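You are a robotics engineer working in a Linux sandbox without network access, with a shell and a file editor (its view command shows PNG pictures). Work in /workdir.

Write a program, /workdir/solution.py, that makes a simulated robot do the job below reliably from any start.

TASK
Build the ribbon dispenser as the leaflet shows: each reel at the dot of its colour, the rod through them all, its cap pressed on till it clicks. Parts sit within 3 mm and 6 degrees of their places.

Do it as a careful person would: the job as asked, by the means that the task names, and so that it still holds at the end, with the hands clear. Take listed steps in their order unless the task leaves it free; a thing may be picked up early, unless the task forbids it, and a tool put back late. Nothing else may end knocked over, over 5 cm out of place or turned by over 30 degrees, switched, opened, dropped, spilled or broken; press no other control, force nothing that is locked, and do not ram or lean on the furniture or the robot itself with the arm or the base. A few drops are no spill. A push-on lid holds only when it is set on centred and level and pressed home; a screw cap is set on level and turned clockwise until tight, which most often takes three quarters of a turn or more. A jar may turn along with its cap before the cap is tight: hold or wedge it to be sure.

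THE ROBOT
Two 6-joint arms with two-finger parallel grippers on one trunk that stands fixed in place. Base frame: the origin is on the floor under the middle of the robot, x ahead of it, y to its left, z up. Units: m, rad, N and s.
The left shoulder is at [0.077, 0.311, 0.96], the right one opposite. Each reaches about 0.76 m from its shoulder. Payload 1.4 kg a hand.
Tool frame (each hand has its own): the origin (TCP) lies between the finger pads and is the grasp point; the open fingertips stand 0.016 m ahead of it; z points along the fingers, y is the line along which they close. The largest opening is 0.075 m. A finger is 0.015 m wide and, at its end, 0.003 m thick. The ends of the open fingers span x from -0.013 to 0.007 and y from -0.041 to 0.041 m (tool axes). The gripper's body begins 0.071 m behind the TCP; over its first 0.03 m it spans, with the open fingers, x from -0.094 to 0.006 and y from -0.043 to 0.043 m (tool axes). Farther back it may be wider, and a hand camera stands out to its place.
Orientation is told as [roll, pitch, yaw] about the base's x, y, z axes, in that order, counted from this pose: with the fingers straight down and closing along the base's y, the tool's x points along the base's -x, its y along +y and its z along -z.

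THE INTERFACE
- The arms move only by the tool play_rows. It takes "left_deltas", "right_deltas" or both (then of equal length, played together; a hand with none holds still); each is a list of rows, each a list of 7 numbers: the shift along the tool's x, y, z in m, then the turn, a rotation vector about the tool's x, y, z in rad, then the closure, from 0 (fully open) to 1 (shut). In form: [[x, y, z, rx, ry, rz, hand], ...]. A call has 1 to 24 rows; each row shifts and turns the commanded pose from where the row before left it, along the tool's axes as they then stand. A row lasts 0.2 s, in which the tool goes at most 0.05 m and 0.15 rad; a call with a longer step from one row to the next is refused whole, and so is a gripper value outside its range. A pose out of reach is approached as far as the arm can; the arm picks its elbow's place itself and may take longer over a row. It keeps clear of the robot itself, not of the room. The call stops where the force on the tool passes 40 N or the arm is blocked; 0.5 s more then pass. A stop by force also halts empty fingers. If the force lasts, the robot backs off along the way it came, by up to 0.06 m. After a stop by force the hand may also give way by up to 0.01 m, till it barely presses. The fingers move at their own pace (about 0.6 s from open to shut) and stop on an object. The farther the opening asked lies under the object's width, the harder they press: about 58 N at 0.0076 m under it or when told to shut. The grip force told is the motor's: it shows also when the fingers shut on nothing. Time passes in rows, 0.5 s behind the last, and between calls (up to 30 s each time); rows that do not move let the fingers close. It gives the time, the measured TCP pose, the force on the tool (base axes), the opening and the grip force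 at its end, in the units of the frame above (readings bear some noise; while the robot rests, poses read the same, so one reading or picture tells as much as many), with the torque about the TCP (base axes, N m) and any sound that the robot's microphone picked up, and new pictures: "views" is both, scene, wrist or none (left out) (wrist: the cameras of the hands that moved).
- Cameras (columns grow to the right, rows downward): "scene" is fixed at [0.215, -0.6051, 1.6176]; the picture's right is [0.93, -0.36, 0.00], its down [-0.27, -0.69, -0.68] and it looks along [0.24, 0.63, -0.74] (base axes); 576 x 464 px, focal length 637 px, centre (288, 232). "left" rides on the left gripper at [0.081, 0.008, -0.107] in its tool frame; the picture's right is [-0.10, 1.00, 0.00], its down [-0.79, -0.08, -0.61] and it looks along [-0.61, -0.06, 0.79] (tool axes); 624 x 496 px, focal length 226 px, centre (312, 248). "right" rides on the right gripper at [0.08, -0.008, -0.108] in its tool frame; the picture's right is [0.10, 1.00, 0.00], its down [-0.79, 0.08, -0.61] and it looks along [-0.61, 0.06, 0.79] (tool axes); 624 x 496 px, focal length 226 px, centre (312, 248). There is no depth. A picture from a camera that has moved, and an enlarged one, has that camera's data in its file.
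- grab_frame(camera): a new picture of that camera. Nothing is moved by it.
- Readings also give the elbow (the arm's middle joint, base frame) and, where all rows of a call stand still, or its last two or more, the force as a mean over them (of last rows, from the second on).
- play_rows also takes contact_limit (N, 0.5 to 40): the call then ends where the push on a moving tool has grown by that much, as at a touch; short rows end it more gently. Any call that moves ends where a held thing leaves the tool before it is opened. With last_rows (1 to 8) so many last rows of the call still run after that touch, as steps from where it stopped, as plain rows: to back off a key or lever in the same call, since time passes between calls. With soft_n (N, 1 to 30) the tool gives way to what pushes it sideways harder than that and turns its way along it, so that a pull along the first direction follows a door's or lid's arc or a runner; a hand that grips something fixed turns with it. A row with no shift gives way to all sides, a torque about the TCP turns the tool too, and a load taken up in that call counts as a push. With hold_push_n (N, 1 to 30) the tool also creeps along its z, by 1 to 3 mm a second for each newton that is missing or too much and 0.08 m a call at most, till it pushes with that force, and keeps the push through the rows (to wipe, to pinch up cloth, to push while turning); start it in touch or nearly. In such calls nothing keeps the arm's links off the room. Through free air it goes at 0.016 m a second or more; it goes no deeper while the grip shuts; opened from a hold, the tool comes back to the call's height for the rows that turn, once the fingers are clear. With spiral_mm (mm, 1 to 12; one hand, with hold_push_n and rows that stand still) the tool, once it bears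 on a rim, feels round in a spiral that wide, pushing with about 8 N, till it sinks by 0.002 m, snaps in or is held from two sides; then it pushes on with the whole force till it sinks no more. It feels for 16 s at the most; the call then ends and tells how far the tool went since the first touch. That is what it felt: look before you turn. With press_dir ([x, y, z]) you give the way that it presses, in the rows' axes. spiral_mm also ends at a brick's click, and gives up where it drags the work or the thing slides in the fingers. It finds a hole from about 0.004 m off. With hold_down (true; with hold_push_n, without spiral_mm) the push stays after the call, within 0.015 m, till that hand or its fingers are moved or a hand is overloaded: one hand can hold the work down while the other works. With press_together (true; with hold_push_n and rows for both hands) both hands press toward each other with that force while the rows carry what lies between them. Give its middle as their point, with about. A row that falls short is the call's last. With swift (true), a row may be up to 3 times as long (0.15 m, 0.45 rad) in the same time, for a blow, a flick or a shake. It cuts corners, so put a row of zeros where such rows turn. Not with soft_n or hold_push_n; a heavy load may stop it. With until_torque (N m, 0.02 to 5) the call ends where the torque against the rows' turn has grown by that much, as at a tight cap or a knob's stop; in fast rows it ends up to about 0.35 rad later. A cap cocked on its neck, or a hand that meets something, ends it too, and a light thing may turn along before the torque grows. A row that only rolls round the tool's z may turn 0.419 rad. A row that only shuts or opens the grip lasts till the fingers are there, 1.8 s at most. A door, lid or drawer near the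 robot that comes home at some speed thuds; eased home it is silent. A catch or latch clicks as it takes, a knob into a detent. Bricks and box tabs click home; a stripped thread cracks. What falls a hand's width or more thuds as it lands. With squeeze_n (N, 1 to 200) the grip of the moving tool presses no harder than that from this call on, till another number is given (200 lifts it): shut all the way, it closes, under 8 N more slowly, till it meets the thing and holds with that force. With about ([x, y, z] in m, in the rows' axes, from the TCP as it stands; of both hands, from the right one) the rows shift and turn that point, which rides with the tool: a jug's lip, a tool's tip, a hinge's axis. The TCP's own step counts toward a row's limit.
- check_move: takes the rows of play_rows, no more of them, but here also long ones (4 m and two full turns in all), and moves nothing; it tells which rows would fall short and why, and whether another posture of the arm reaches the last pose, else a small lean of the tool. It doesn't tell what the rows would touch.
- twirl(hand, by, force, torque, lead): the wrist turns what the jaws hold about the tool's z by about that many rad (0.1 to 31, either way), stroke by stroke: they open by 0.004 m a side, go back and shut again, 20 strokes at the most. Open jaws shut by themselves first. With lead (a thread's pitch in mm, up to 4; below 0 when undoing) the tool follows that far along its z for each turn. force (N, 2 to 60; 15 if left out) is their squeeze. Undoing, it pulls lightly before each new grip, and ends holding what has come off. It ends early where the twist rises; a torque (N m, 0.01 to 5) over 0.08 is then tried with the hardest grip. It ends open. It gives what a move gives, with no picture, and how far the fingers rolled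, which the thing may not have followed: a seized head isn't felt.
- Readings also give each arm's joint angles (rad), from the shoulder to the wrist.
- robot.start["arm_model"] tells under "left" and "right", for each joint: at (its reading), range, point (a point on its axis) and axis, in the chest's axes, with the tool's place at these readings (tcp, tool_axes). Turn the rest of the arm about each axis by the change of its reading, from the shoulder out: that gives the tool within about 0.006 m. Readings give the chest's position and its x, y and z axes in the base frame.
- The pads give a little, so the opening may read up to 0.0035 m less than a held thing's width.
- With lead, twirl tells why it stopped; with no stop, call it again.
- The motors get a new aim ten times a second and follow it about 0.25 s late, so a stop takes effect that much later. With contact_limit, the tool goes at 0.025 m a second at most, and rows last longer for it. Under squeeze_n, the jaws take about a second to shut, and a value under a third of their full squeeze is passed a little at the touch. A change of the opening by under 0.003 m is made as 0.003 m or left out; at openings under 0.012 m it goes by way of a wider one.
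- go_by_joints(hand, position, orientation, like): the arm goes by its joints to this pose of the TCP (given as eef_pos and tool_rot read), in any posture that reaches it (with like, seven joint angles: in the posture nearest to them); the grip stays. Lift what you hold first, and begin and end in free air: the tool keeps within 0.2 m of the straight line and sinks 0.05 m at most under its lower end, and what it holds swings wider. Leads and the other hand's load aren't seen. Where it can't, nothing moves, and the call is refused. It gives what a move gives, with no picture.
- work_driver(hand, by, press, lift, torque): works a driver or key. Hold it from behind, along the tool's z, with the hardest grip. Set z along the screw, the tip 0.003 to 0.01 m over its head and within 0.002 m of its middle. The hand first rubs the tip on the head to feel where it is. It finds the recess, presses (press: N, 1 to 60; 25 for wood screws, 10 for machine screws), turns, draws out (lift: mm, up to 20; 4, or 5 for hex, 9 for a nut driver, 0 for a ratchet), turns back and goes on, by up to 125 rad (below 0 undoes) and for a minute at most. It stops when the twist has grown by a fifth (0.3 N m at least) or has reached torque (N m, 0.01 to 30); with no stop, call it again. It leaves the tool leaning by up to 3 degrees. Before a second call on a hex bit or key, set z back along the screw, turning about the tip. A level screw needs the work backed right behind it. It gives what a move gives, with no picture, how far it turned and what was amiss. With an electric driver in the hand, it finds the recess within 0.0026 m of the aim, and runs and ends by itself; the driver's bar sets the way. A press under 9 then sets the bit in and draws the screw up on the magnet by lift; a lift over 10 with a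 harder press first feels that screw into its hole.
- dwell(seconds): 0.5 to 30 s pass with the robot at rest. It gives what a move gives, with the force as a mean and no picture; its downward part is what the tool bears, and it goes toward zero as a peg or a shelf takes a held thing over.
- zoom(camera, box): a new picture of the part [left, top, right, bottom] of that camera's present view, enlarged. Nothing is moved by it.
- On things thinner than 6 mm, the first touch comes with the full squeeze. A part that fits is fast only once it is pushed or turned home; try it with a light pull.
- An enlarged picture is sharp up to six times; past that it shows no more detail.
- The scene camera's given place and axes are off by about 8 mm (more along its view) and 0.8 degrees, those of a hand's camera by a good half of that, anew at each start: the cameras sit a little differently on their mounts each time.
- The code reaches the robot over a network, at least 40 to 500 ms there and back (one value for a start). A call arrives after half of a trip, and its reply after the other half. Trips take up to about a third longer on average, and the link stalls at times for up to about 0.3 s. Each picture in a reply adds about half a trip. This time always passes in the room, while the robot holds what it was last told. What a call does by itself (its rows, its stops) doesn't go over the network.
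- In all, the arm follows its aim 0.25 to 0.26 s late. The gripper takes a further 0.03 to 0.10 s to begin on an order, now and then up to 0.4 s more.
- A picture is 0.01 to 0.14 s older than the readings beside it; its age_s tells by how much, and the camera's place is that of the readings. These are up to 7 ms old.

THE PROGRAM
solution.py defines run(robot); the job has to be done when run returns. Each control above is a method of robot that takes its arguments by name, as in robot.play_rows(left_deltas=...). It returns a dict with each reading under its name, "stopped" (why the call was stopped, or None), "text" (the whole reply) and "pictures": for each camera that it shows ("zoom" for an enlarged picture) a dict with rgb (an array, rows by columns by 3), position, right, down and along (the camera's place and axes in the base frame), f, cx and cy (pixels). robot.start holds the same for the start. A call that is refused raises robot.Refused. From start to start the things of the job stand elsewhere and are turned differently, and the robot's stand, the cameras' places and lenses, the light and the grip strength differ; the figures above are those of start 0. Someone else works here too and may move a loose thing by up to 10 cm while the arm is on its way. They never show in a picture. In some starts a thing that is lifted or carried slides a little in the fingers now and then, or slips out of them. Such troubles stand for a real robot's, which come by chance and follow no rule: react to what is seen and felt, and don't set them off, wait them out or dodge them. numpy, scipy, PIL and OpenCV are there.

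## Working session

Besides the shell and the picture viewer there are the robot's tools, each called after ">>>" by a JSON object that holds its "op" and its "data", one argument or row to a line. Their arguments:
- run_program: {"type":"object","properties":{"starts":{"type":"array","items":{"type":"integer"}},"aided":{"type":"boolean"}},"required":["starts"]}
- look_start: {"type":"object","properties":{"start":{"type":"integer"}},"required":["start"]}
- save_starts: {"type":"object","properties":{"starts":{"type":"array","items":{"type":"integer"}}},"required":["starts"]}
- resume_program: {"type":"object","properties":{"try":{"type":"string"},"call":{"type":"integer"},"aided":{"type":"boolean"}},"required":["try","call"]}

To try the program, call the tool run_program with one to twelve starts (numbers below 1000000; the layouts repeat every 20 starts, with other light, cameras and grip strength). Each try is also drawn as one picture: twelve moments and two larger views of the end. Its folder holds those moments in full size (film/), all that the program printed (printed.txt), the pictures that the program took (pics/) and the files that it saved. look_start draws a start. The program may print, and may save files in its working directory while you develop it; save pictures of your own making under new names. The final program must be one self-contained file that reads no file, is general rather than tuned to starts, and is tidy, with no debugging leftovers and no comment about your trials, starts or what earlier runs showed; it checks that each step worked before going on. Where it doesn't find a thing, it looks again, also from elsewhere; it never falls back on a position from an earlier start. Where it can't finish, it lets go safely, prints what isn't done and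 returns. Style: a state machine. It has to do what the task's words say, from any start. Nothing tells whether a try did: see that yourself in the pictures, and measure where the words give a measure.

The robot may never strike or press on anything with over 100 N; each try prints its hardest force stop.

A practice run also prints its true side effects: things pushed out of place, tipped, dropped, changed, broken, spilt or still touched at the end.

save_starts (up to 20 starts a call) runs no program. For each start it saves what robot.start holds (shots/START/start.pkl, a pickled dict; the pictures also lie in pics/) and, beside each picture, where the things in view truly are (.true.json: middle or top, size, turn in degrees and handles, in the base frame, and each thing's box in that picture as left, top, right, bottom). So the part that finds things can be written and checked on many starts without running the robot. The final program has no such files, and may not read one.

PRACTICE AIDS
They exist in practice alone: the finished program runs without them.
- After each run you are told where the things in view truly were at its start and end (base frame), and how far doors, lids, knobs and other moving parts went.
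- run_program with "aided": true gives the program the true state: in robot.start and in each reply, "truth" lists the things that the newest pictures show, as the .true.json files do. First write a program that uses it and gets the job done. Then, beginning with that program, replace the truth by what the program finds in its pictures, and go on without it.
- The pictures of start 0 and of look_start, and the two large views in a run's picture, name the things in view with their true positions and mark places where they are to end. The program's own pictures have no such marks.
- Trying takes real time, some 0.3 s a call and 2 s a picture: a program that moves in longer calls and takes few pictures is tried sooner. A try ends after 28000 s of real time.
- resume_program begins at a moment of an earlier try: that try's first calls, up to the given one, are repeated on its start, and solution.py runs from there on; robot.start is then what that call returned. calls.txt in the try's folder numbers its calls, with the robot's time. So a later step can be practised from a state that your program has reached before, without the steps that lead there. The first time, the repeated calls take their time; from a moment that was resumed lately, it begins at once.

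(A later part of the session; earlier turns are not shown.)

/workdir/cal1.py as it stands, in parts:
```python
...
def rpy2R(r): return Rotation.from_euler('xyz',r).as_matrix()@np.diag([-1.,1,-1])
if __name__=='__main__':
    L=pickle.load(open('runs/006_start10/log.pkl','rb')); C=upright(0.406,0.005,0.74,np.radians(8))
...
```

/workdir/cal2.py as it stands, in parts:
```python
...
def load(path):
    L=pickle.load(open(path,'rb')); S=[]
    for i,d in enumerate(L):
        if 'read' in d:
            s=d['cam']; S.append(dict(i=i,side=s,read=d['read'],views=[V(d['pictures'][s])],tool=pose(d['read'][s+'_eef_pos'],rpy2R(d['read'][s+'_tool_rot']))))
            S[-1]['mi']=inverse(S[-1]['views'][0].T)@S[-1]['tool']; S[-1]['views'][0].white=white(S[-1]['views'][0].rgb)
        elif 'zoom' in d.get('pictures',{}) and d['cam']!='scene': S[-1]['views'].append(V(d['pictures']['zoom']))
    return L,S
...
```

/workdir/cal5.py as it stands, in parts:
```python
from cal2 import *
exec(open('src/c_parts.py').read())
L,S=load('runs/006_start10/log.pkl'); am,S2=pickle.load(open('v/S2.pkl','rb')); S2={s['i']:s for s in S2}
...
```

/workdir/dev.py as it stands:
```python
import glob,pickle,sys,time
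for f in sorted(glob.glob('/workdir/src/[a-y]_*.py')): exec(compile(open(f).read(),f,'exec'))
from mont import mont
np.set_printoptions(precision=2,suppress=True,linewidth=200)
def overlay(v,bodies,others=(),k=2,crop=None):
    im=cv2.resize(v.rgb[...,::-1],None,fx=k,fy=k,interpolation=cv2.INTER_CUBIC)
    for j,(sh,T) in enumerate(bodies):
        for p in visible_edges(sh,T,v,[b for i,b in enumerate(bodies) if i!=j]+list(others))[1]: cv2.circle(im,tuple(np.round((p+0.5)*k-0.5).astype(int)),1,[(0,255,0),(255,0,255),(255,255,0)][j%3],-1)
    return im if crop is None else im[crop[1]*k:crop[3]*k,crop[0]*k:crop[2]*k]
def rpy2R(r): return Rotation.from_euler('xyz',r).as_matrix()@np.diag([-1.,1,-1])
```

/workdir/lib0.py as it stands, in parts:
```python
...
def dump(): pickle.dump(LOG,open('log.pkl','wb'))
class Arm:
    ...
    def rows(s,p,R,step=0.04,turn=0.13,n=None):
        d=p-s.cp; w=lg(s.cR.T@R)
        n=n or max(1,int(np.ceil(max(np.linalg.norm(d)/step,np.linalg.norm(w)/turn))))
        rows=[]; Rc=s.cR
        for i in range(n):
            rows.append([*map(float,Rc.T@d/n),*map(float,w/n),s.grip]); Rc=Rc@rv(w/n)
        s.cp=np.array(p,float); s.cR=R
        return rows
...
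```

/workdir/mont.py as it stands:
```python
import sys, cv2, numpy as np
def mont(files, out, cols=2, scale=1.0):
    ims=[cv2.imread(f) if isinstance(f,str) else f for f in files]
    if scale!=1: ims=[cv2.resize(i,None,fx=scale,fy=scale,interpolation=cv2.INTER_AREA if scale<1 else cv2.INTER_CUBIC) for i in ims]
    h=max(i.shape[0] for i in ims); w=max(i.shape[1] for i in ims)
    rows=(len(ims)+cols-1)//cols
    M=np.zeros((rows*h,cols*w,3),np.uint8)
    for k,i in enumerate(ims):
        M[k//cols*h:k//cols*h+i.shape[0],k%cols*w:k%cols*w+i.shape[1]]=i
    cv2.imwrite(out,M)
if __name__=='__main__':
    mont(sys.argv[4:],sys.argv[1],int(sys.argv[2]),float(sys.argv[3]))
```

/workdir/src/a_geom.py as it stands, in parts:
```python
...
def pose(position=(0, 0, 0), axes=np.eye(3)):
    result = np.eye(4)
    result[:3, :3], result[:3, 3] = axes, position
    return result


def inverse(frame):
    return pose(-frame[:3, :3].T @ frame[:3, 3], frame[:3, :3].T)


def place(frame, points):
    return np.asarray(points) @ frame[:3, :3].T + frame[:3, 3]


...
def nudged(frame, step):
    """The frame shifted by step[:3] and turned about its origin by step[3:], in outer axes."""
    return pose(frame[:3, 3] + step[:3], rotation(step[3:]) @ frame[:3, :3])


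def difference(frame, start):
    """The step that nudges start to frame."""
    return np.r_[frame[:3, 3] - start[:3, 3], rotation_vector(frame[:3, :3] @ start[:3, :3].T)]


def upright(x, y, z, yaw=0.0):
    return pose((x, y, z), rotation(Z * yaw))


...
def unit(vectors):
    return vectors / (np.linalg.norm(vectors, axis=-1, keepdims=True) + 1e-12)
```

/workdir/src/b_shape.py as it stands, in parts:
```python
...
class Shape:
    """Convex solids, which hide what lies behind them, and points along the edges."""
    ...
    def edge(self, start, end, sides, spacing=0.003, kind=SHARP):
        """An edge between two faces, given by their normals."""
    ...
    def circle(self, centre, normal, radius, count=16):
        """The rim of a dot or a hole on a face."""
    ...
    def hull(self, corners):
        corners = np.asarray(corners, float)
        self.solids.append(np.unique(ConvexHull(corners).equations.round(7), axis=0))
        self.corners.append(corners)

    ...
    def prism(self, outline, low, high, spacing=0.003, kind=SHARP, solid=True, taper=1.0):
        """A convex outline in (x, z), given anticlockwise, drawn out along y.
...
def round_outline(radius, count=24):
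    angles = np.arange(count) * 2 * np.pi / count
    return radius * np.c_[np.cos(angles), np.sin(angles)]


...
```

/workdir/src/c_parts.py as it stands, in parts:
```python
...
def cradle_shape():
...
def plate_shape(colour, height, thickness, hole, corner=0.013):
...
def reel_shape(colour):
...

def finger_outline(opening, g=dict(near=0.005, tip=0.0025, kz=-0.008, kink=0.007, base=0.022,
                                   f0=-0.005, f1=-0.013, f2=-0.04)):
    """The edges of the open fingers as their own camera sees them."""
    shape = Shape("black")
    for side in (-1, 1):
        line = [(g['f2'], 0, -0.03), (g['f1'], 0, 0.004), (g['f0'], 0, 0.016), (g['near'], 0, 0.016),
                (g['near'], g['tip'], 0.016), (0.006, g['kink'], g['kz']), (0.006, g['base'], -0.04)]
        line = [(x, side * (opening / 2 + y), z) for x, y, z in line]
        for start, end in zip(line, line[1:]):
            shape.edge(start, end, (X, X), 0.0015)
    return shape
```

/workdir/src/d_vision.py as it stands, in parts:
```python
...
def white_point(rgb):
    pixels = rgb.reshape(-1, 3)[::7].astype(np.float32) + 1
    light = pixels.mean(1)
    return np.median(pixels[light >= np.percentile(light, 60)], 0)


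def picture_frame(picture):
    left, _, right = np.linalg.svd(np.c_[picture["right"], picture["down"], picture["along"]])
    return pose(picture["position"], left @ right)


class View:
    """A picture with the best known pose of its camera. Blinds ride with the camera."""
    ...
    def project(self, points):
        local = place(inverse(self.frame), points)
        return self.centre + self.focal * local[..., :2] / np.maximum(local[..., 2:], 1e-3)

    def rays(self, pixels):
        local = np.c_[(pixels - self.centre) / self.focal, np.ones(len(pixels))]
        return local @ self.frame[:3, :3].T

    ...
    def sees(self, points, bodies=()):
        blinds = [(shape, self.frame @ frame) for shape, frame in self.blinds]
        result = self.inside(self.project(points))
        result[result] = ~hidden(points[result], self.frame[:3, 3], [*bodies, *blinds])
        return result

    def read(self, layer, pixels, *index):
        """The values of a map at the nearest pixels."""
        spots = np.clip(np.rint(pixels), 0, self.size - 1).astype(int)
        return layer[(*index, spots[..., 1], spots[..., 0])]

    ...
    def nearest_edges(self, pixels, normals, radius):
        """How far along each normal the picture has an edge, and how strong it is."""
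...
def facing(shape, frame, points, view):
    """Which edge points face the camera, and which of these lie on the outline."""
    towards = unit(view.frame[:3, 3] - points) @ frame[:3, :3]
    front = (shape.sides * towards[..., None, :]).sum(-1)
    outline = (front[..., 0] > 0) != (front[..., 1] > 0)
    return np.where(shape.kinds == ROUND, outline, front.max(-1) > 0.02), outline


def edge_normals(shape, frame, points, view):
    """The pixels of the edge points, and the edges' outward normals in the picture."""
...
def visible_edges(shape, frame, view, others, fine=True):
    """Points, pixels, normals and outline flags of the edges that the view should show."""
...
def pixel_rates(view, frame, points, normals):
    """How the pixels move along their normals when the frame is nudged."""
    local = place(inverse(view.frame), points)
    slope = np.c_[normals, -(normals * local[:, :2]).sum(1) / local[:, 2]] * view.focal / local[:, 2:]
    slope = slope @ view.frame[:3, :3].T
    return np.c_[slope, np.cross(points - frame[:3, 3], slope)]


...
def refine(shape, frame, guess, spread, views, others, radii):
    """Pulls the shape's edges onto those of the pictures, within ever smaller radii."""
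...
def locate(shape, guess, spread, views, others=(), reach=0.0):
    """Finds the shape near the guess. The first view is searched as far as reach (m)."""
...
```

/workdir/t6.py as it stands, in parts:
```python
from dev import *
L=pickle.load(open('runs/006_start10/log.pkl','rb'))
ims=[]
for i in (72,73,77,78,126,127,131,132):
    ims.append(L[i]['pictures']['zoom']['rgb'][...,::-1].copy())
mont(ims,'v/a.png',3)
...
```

View /workdir/v/a.png

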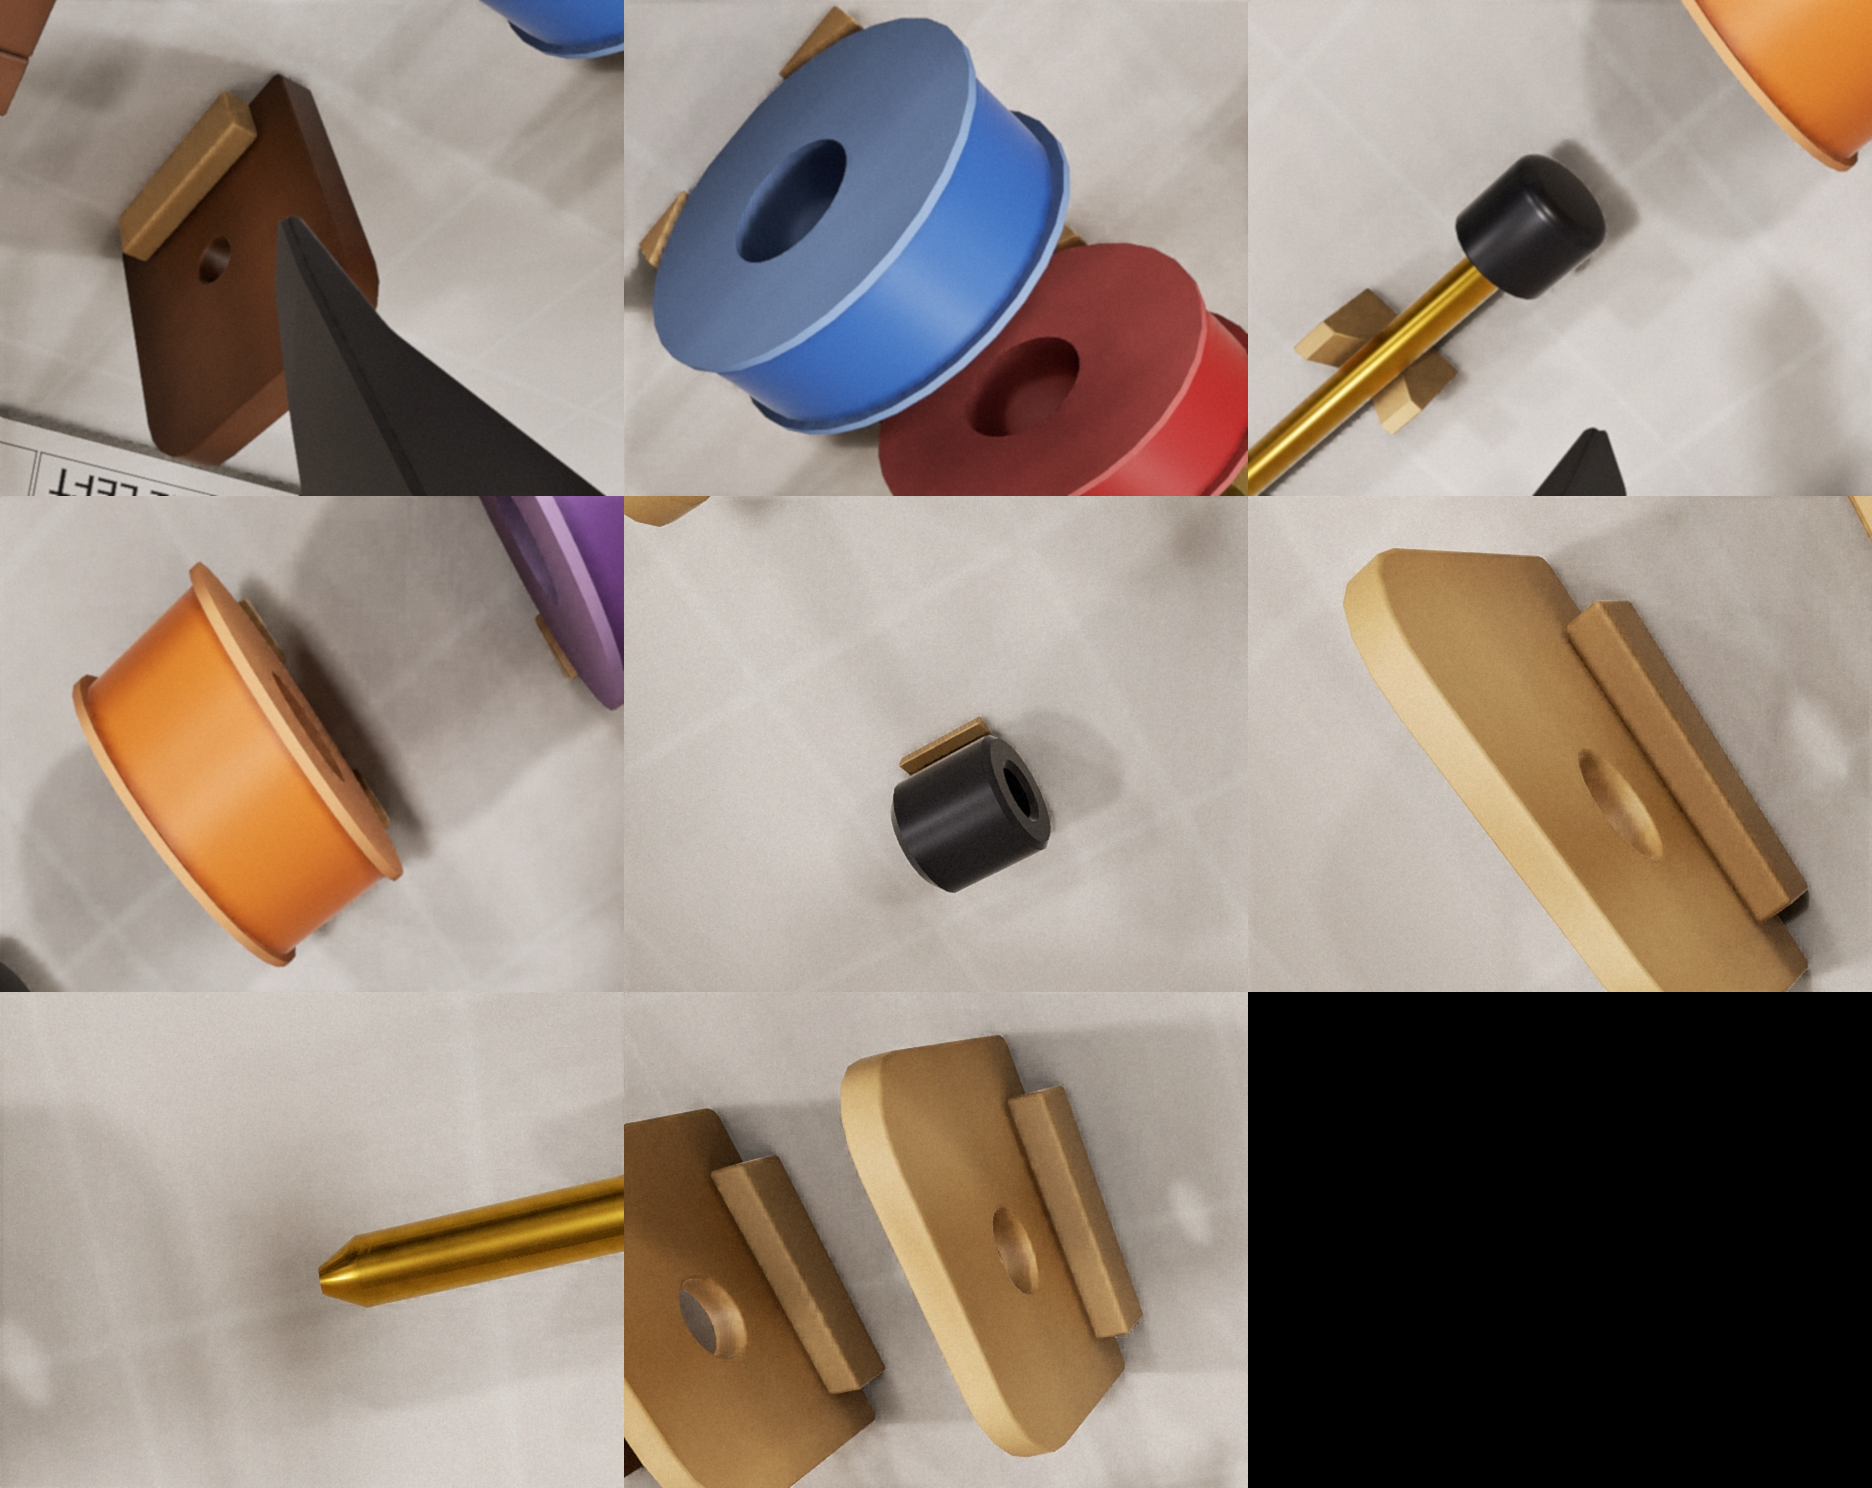

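View /workdir/v/b.png

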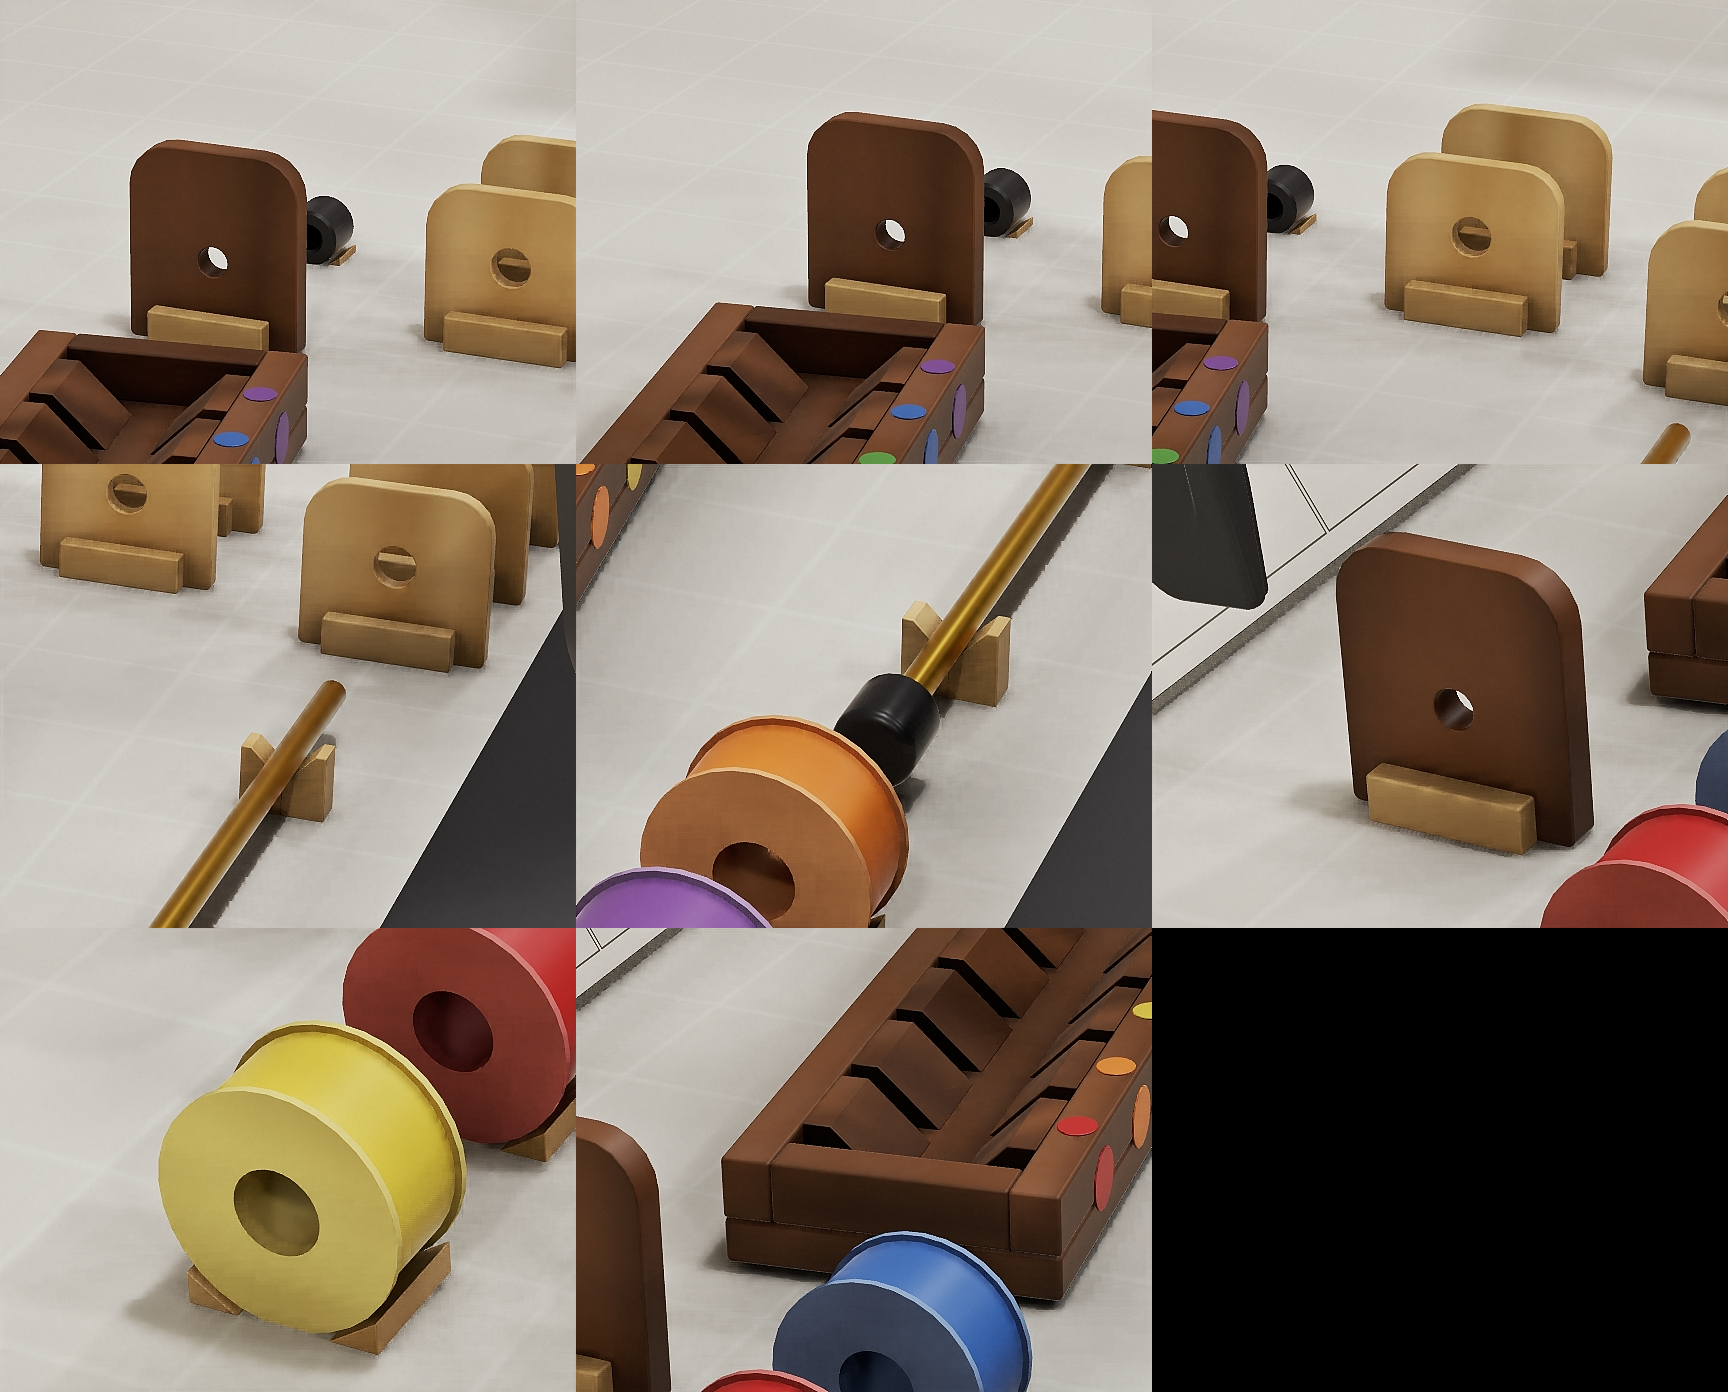

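```bash
cd /workdir && python3 - <<'E'
import re
s=open('src/c_parts.py').read()
i=s.index('def finger_outline')
s=s[:i]+'''def finger_outline(opening):
    """The edges of the fingers as their own camera sees them."""
    shape = Shape("black")
    for side in (-1, 1):
        line = [(-0.0382, 0, -0.03), (-0.0158, 0, 0.004), (-0.0048, 0, 0.016), (0.0057, 0, 0.016),
                (0.0057, 0.0027, 0.016), (0.006, 0.0072, -0.0111), (0.006, 0.0193, -0.04)]
        line = [(x, side * (opening / 2 + y), z) for x, y, z in line]
        for start, end in zip(line, line[1:]):
            shape.edge(start, end, (X, X), 0.0015)
    return shape
'''
open('src/c_parts.py','w').write(s)
E
cat > cal9.py <<'E'
from dev import *
L=pickle.load(open('runs/006_start10/log.pkl','rb'))
def view(i,j):
    p=L[i]['pictures']['zoom']; base=list(L[j]['pictures'].values())[0]
    return View(p,picture_frame(p),white_point(base['rgb']))
def fitdims(make,G,items,spread=[.02]*3+[.03]*3,out='v/a.png',reach=0.03,fixed=()):
    U=[]
    for v,g in items:
        s=locate(make(G),g,spread,[v],reach=reach); U.append([v,s.frame,g]); print('score',round(s.score,2),s.count,difference(s.frame,g)*1e3)
    keys=[k for k in G if k not in fixed]
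    for r in(6,4,3,2,1.5,1.2,1.0):
        sh=make(G); dP=[(make({**G,k:G[k]+1e-7}).points-sh.points)/1e-7 for k in keys]; rows=[]
        for a,(v,F,g) in enumerate(U):
            P=place(F,sh.points); shown,_=facing(sh,F,P,v); shown[shown]=v.sees(P[shown],[(sh,F)])
            uv,n=edge_normals(sh,F,P,v); uv,n,P=uv[shown],n[shown],P[shown]
            off,st=v.nearest_edges(uv,n,r*v.scale); J=pixel_rates(v,F,P,n); A=np.zeros((len(P),len(keys)+6*len(U))); A[:,len(keys)+6*a:len(keys)+6*a+6]=J
            for j in range(len(keys)): A[:,j]=(J[:,:3]*(dP[j][shown]@F[:3,:3].T)).sum(1)
            rows.append(np.c_[A/v.scale,off/v.scale,np.clip(st/0.08,0,1)])
        M=np.vstack(rows); A,b,W=M[:,:-2],M[:,-2],M[:,-1]; x=np.zeros(A.shape[1])
        x0=np.r_[np.zeros(len(keys)),np.concatenate([difference(F,g) for v,F,g in U])]; Pr=np.r_[np.full(len(keys),1/.003**2),np.tile(np.array(spread)**-2.,len(U))]
        for _ in range(6):
            w=W/(1+((b-A@x)/(0.3*r))**2)/0.09; x=np.linalg.solve(A.T@(A*w[:,None])+np.diag(Pr),A.T@(w*b)-Pr*x0)
        for j,k in enumerate(keys): G[k]+=x[j]
        for a,u in enumerate(U): u[1]=nudged(u[1],x[len(keys)+6*a:len(keys)+6*a+6])
    print({k:round(v*1e3,2) for k,v in G.items()})
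    mont([overlay(v,[(make(G),F)],k=1) for v,F,g in U],out,3)
def plate(G):
    shape=Shape(G.get('c','brown') if False else plate.colour); half,bottom,top=0.029,-0.027,plate.h-0.027; c=G['corner']
    right=[(half-G['b'],bottom),(half,bottom+G['b'])]+[(half-c+c*np.cos(a),top-c+c*np.sin(a)) for a in np.linspace(0,np.pi/2,5)]
    shape.prism(right+[(-x,z) for x,z in right[::-1]],-plate.t/2,plate.t/2,0.002)
    for side in(-1,1): shape.circle(side*Y*plate.t/2+Z*(G['hz']-0.027),side*Y,G['hole'],24)
    return shape
if __name__=='__main__':
    sc=135
    plate.colour,plate.h,plate.t='brown',0.066,0.009
    fitdims(plate,dict(corner=0.013,b=0.0012,hz=0.027,hole=0.0047),[(view(141,sc),upright(.44,.19,.767)),(view(137,sc),upright(.44,-.19,.767)),(view(136,sc),upright(.44,-.19,.767))],out='v/a.png')
    plate.colour,plate.h,plate.t='tan',0.054,0.006
    fitdims(plate,dict(corner=0.013,b=0.0012,hz=0.027,hole=0.0065),[(view(138,sc),upright(.35,-.22,.767)),(view(139,sc),upright(.255,-.19,.767)),(view(127,125),upright(.35,-.275,.767))],out='v/b.png',reach=0.02)
    mont(['v/a.png','v/b.png'],'v/c.png',1)
E
python3 cal9.py
```

```text
score 0.86 214 [-7.83  1.88  2.35  2.58 -7.44 -7.04]
score 0.97 214 [-9.16 -4.39  1.29 -5.89 -7.71  9.25]
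score 0.97 214 [-8.86 -5.17  1.03 -6.65 -6.42 10.33]
{'corner': np.float64(12.02), 'b': np.float64(5.04), 'hz': np.float64(30.3), 'hole': np.float64(3.38)}
score 0.77 194 [-12.35   1.91   2.32  -1.62 -11.14   2.17]
score 0.84 194 [-13.05   3.94   1.96  -6.72 -16.15  11.84]
score 0.71 134 [  10.69    4.78    6.24   25.29 -102.82   12.87]
{'corner': np.float64(11.56), 'b': np.float64(5.07), 'hz': np.float64(31.69), 'hole': np.float64(5.56)}
```

View /workdir/v/c.png

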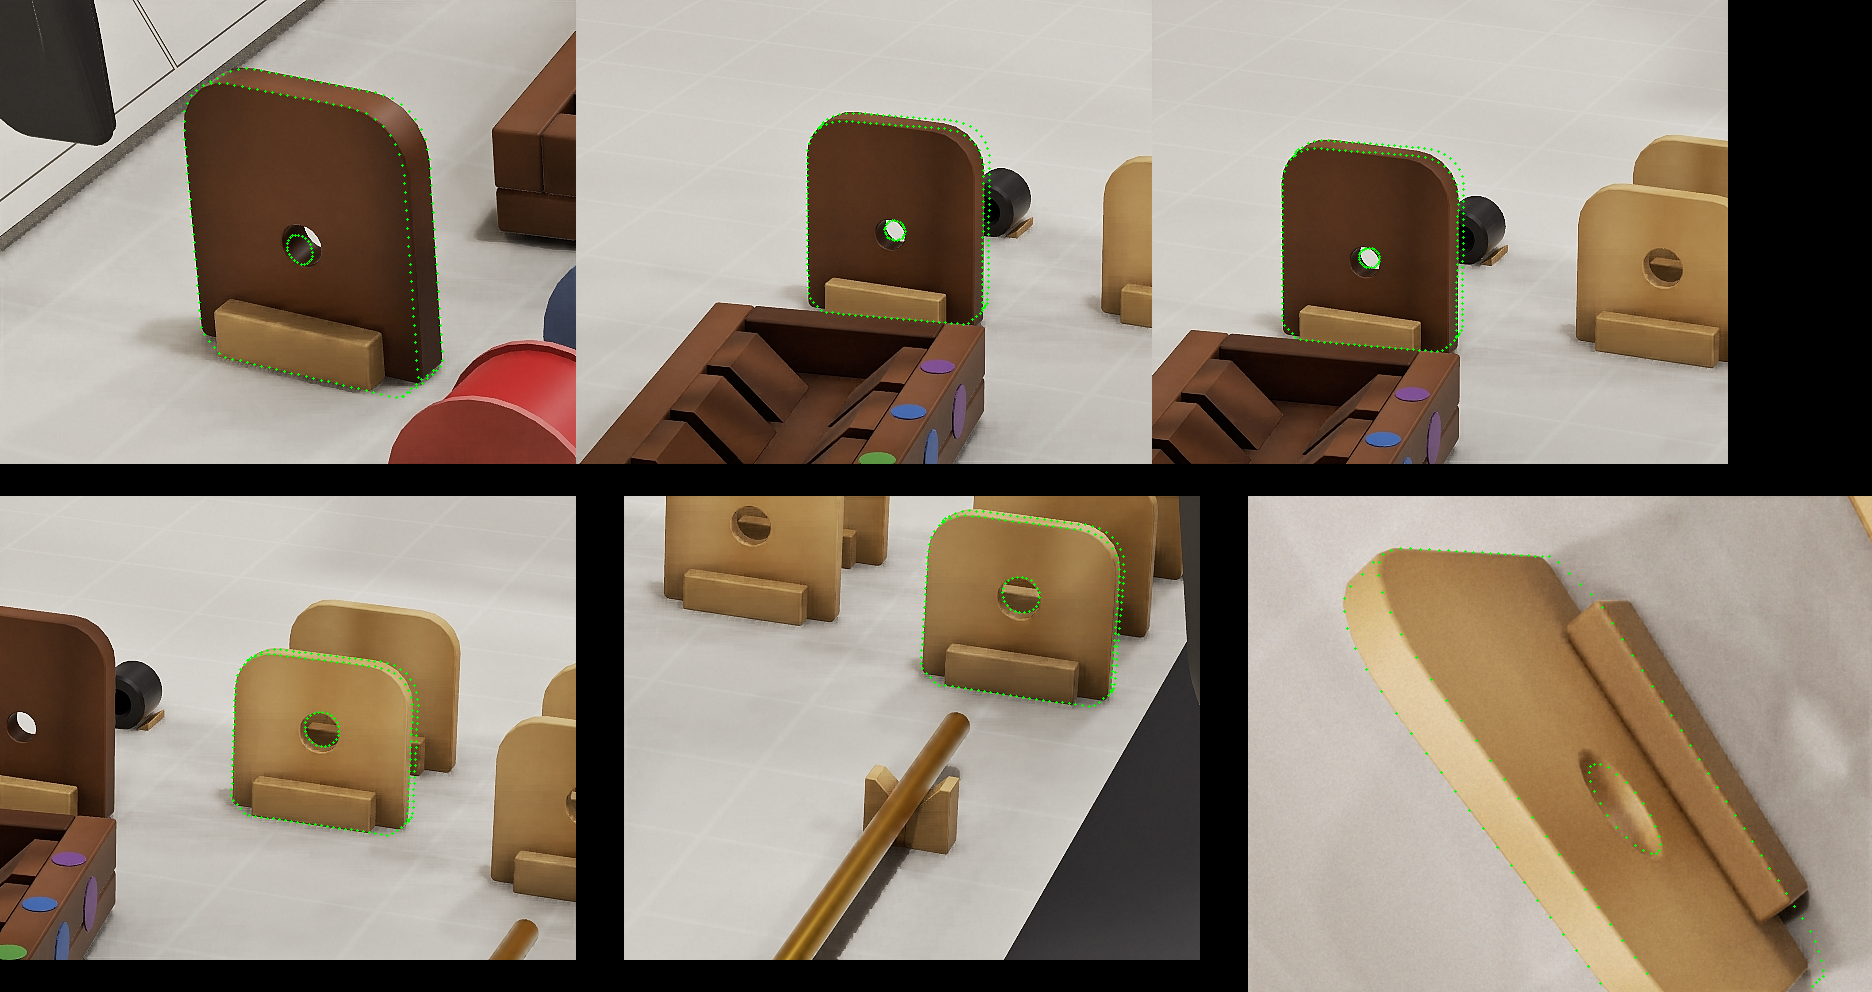

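```bash
cd /workdir && cat > cal10.py <<'E'
from cal9 import *
sc=135
Vs=[view(i,sc) for i in range(136,144)]
for v in Vs: v.scale=1.5
def pl(c,h,t):
    plate.colour,plate.h,plate.t=c,h,t
    s=plate(dict(corner=0.013,b=0.0005,hz=0.027,hole=0.004)); k=(s.points[:,2]>-0.024)&(np.hypot(s.points[:,0],s.points[:,2])>0.01)
    for n in('points','tangents','sides','kinds'): setattr(s,n,getattr(s,n)[k])
    return s
B=[(cradle_shape(),upright(.406,.005,.74,np.radians(8)))]+[(pl('brown',.066,.009),upright(.44,y,.767)) for y in(.19,-.19)]+[(pl('tan',.054,.006),upright(x,y,.767)) for x,y in((.255,-.19),(.255,-.245),(.35,-.22),(.35,-.275))]+[(reel_shape('red'),upright(x,y,.7645)) for x in(.255,.35) for y in(.19,.252,.314)]
W=nudged(pose((.35,0,.76)),np.array([-.009,0,.0018,0,0,0]))
def bodies(W): return [(s,W@inverse(pose((.35,0,.76)))@T) for s,T in B]
for r in(30,20,14,10,7,5,3,2,2):
    rows=[]; BB=bodies(W)
    for v in Vs:
        for j,(s,T) in enumerate(BB):
            P,uv,n,_=visible_edges(s,T,v,BB[:j]+BB[j+1:],False)
            if len(P): off,st=v.nearest_edges(uv,n,r); rows.append(np.c_[pixel_rates(v,W,P,n),off,np.clip(st/.1,0,1)])
    M=np.vstack(rows); A,b,w0=M[:,:6],M[:,6],M[:,7]; x=np.zeros(6)
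    for _ in range(6):
        w=w0/(1+((b-A@x)/(.3*r))**2); x=np.linalg.solve(A.T@(A*w[:,None]),A.T@(w*b))
    W=nudged(W,x); print(r,x*1e3,np.median(np.abs(b-A@x)))
D=W@inverse(pose((.35,0,.76)))
for v in Vs: v.frame=inverse(D)@v.frame
pickle.dump([v.frame for v in Vs],open('v/scene.pkl','wb'))
def rect(v,o,e1,e2,span=(-.035,.035,-.005,.07),k=8000):
    a=np.arange(span[0],span[1],1/k); b=np.arange(span[3],span[2],-1/k); P=o+a[None,:,None]*e1+b[:,None,None]*e2
    im=cv2.remap(v.rgb[...,::-1].copy(),v.project(P).astype(np.float32),None,cv2.INTER_CUBIC); g=im.copy()
    for t in np.arange(-.07,.08,.005):
        cv2.line(g,(int((t-span[0])*k),0),(int((t-span[0])*k),2000),(0,255,0) if abs(round(t*1e3)%10)==0 else (255,0,0),1); cv2.line(g,(0,int((span[3]-t)*k)),(2000,int((span[3]-t)*k)),(0,255,0) if abs(round(t*1e3)%10)==0 else (255,0,0),1)
    return cv2.addWeighted(im,.75,g,.25,0)
mont([rect(Vs[5],np.array([.44,.1945,.74]),-X,Z),rect(Vs[3],np.array([.255,-.187,.74]),-X,Z),rect(Vs[6],np.array([.35,.326,.74]),-X,Z),
 rect(Vs[2],np.array([.44,-.27,.74]),-X,Z,(-.0175,.0175,-.005,.0325),16000),rect(Vs[4],np.array([.255,.10,.756]),X,Y,(-.035,.035,-.035,.04)),overlay(Vs[7],B,k=1)],'v/c.png',3)
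E
python3 cal10.py
```

```text
30 [-4.44  8.73  4.02  2.06 -9.87 -5.59] 2.5832213261235473
20 [-0.36  1.16  0.46  0.46 -0.36  0.21] 2.0005094753461075
14 [ 0.04  0.18 -0.1   0.37  0.52  0.12] 1.5935595930657738
10 [ 0.17 -0.2  -0.24  0.26  0.77 -0.03] 1.2904597446054684
7 [ 0.17 -0.28 -0.19  0.02  0.02 -0.18] 1.1256801235313234
5 [ 0.3  -0.57 -0.31 -0.25 -0.05 -0.38] 0.9448240177650167
3 [ 0.24 -0.43 -0.21 -0.19 -0.08 -0.39] 0.7607644459160207
2 [ 0.07 -0.11 -0.05 -0.09 -0.07 -0.22] 0.6631008233807951
2 [ 0.06 -0.11 -0.05 -0.08  0.   -0.15] 0.6494174734944737
```

View /workdir/v/c.png

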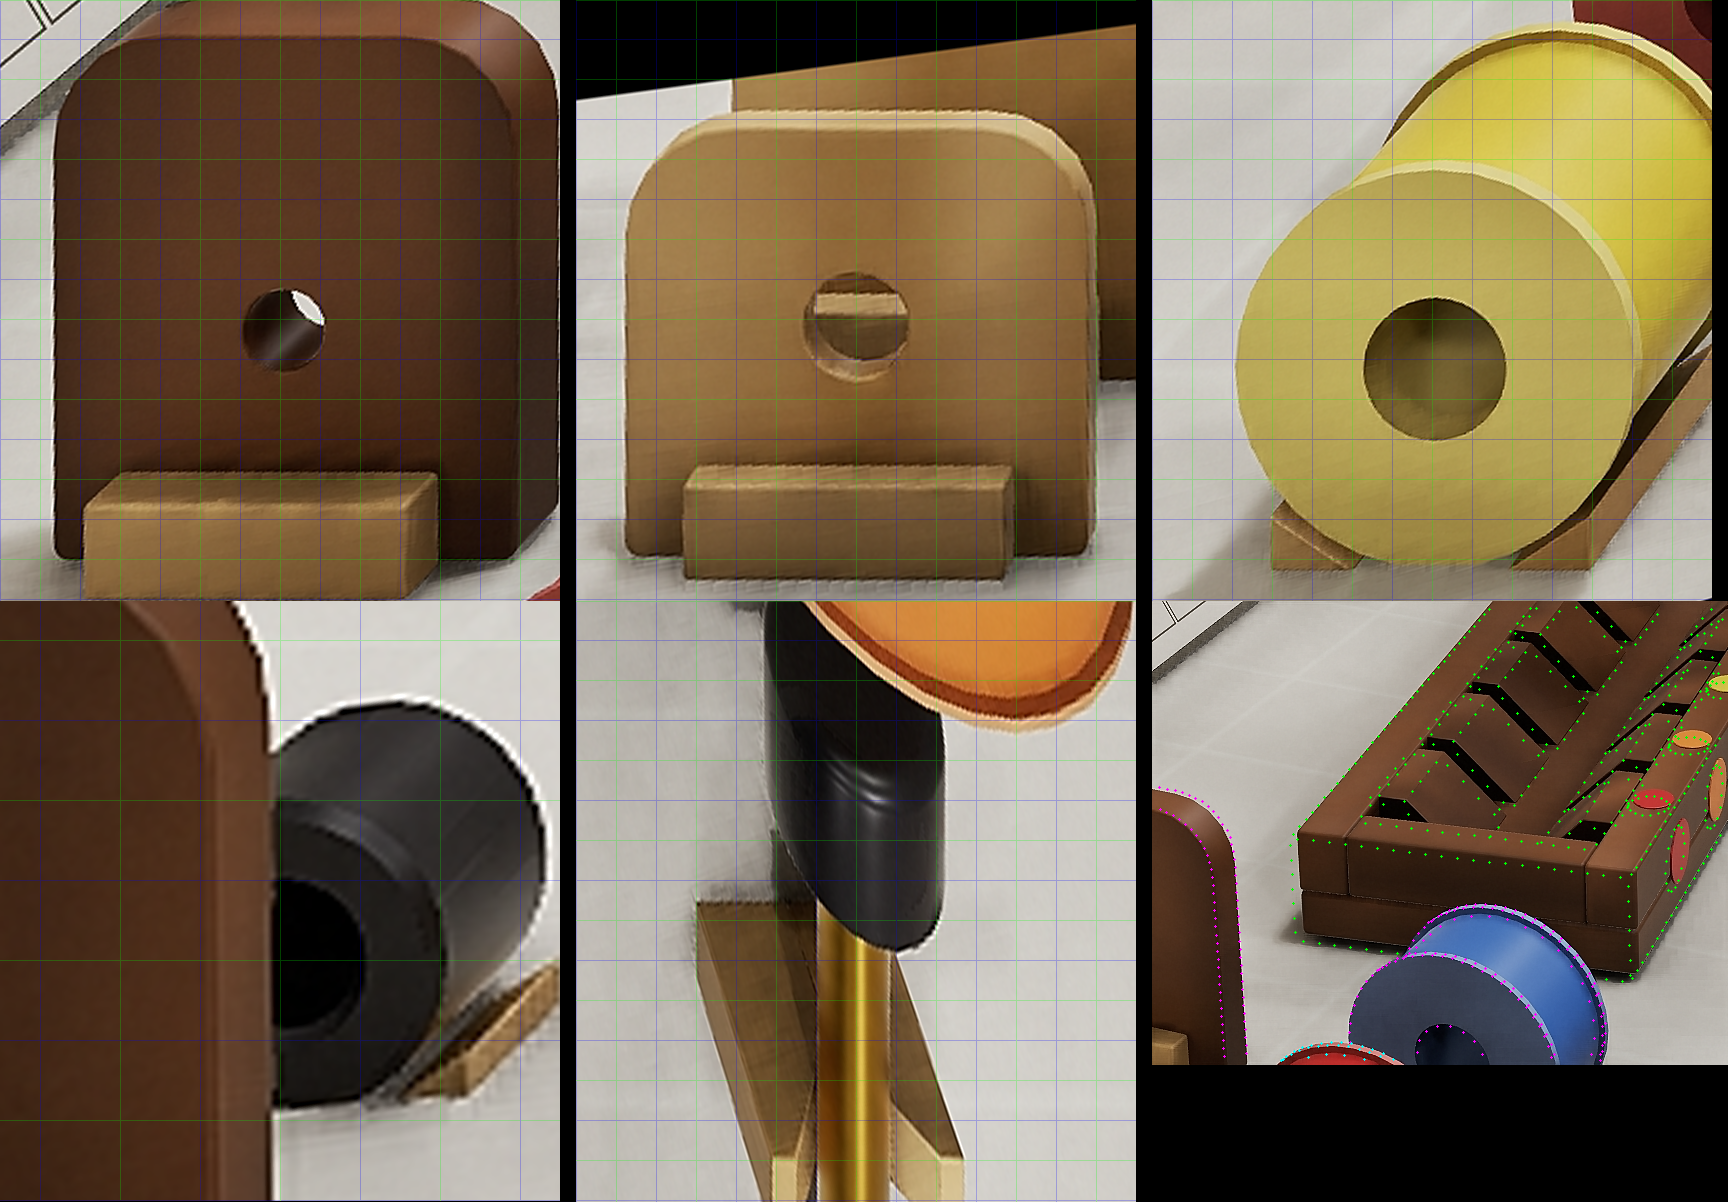

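```bash
cd /workdir && cat > cal11.py <<'E'
from cal9 import *
sc=135
Vs=[view(i,sc) for i in range(136,144)]
for v,f in zip(Vs,pickle.load(open('v/scene.pkl','rb'))): v.scale=1.5; v.frame=f
g=upright(.406,.005,.74,np.radians(8))
s=refine(cradle_shape(),g,g,[.003,.003,.0001,.0001,.0001,.01],[Vs[7],Vs[1],Vs[0]],[(reel_shape('red'),upright(.35,.19,.7645)),(plate_shape('brown',.066,.009,.005),upright(.44,.19,.767))],(10,8,6,4,3,2.5,2,1.5))
print(difference(s.frame,g)*1e3,s.score)
ims=[overlay(Vs[k],[(cradle_shape(),s.frame)],k=1) for k in(7,1)]
def rod(G):
    shape=Shape('brass'); h=0.127; neck=h-G['head']; cone=-h+G['cone']
    shape.prism(round_outline(0.004,32),cone,neck,0.2/60,ROUND)
    shape.prism(round_outline(0.004,32),-h,cone,0.0011,ROUND,taper=G['tip']/0.004)
    shape.prism(round_outline(G['hr'],32),neck,h-G['ch'],0.0017,ROUND)
    n=len(shape.points); s2=Shape('black'); s2.prism(round_outline(G['hr'],32),-h,-h+G['ch'],0.0017,ROUND,taper=1-G['ch']/G['hr'])
    shape.points=np.r_[shape.points,s2.points*(1,-1,1)]; shape.tangents=np.r_[shape.tangents,s2.tangents*(1,-1,1)]; shape.sides=np.r_[shape.sides,s2.sides*(1,-1,1)]; shape.kinds=np.r_[shape.kinds,s2.kinds]; shape.hull(s2.corners[0]*(1,-1,1))
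    return shape
def cap(G):
    shape=Shape('black'); r=0.009
    shape.prism(round_outline(r,32),-.01+G['a'],.01-G['b'],0.0017,ROUND)
    shape.prism(round_outline(r,32),-.01,-.01+G['a'],0.0017,ROUND,taper=1-G['a']/r)
    s2=Shape('black'); s2.prism(round_outline(r,32),-.01,-.01+G['b'],0.0017,ROUND,taper=1-G['b']/r); s2.circle(-.01*Y,-Y,G['hole'],24)
    shape.points=np.r_[shape.points,s2.points*(1,-1,1)]; shape.tangents=np.r_[shape.tangents,s2.tangents*(1,-1,1)]; shape.sides=np.r_[shape.sides,s2.sides*(1,-1,1)]; shape.kinds=np.r_[shape.kinds,s2.kinds]; shape.hull(s2.corners[0]*(1,-1,1))
    return shape
def corr(v,P,px):
    # turn the camera so that P lands on px
    a=unit(v.rays(np.array([px],float))[0]); b=unit(np.array(P)-v.frame[:3,3]); v.frame=nudged(v.frame,np.r_[0,0,0,np.cross(a,b)]); v.scale=1.5; return v
fitdims(rod,dict(head=.018,cone=.006,tip=.0015,hr=.01,ch=.0015),[(corr(view(77,76),(.255,.123,.756),(283,226)),upright(.255,.005,.756))],spread=[.01,.01,.01,.04,.001,.04],reach=0.004,fixed=('cone','tip','hr')); ims.append(cv2.imread('v/a.png')[:,:624])
fitdims(rod,dict(head=.018,cone=.006,tip=.0015,hr=.01,ch=.0015),[(corr(view(131,130),(.255,-.122,.756),(320,287)),upright(.255,.005,.756))],spread=[.01,.01,.01,.04,.001,.04],reach=0.004,fixed=('head','ch','hr')); ims.append(cv2.imread('v/a.png')[:,:624])
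fitdims(cap,dict(a=.0015,b=.001,hole=.0048),[(corr(view(126,125),(.44,-.28,.749),(347,318)),upright(.44,-.28,.749))],spread=[.01,.01,.01,.04,.001,.04],reach=0.004); ims.append(cv2.imread('v/a.png')[:,:624])
mont(ims,'v/c.png',3)
E
python3 cal11.py
```

```text
[ 1.38 -4.21  0.09 -0.07 -0.    9.03] 0.8094758064516129
score 0.22 120 [ -1.45  -0.28 -10.99  71.88  -0.05 -15.12]
{'head': np.float64(18.95), 'cone': 6.0, 'tip': 1.5, 'hr': 10.0, 'ch': np.float64(0.99)}
score 0.69 64 [  1.27   0.06  -1.56 -15.7   -0.    -9.18]
{'head': 18.0, 'cone': np.float64(5.32), 'tip': np.float64(1.52), 'hr': 10.0, 'ch': 1.5}
score 0.63 116 [ -3.84   4.19  10.83 -63.6    0.1  -26.53]
{'a': np.float64(3.31), 'b': np.float64(0.01), 'hole': np.float64(5.02)}
```

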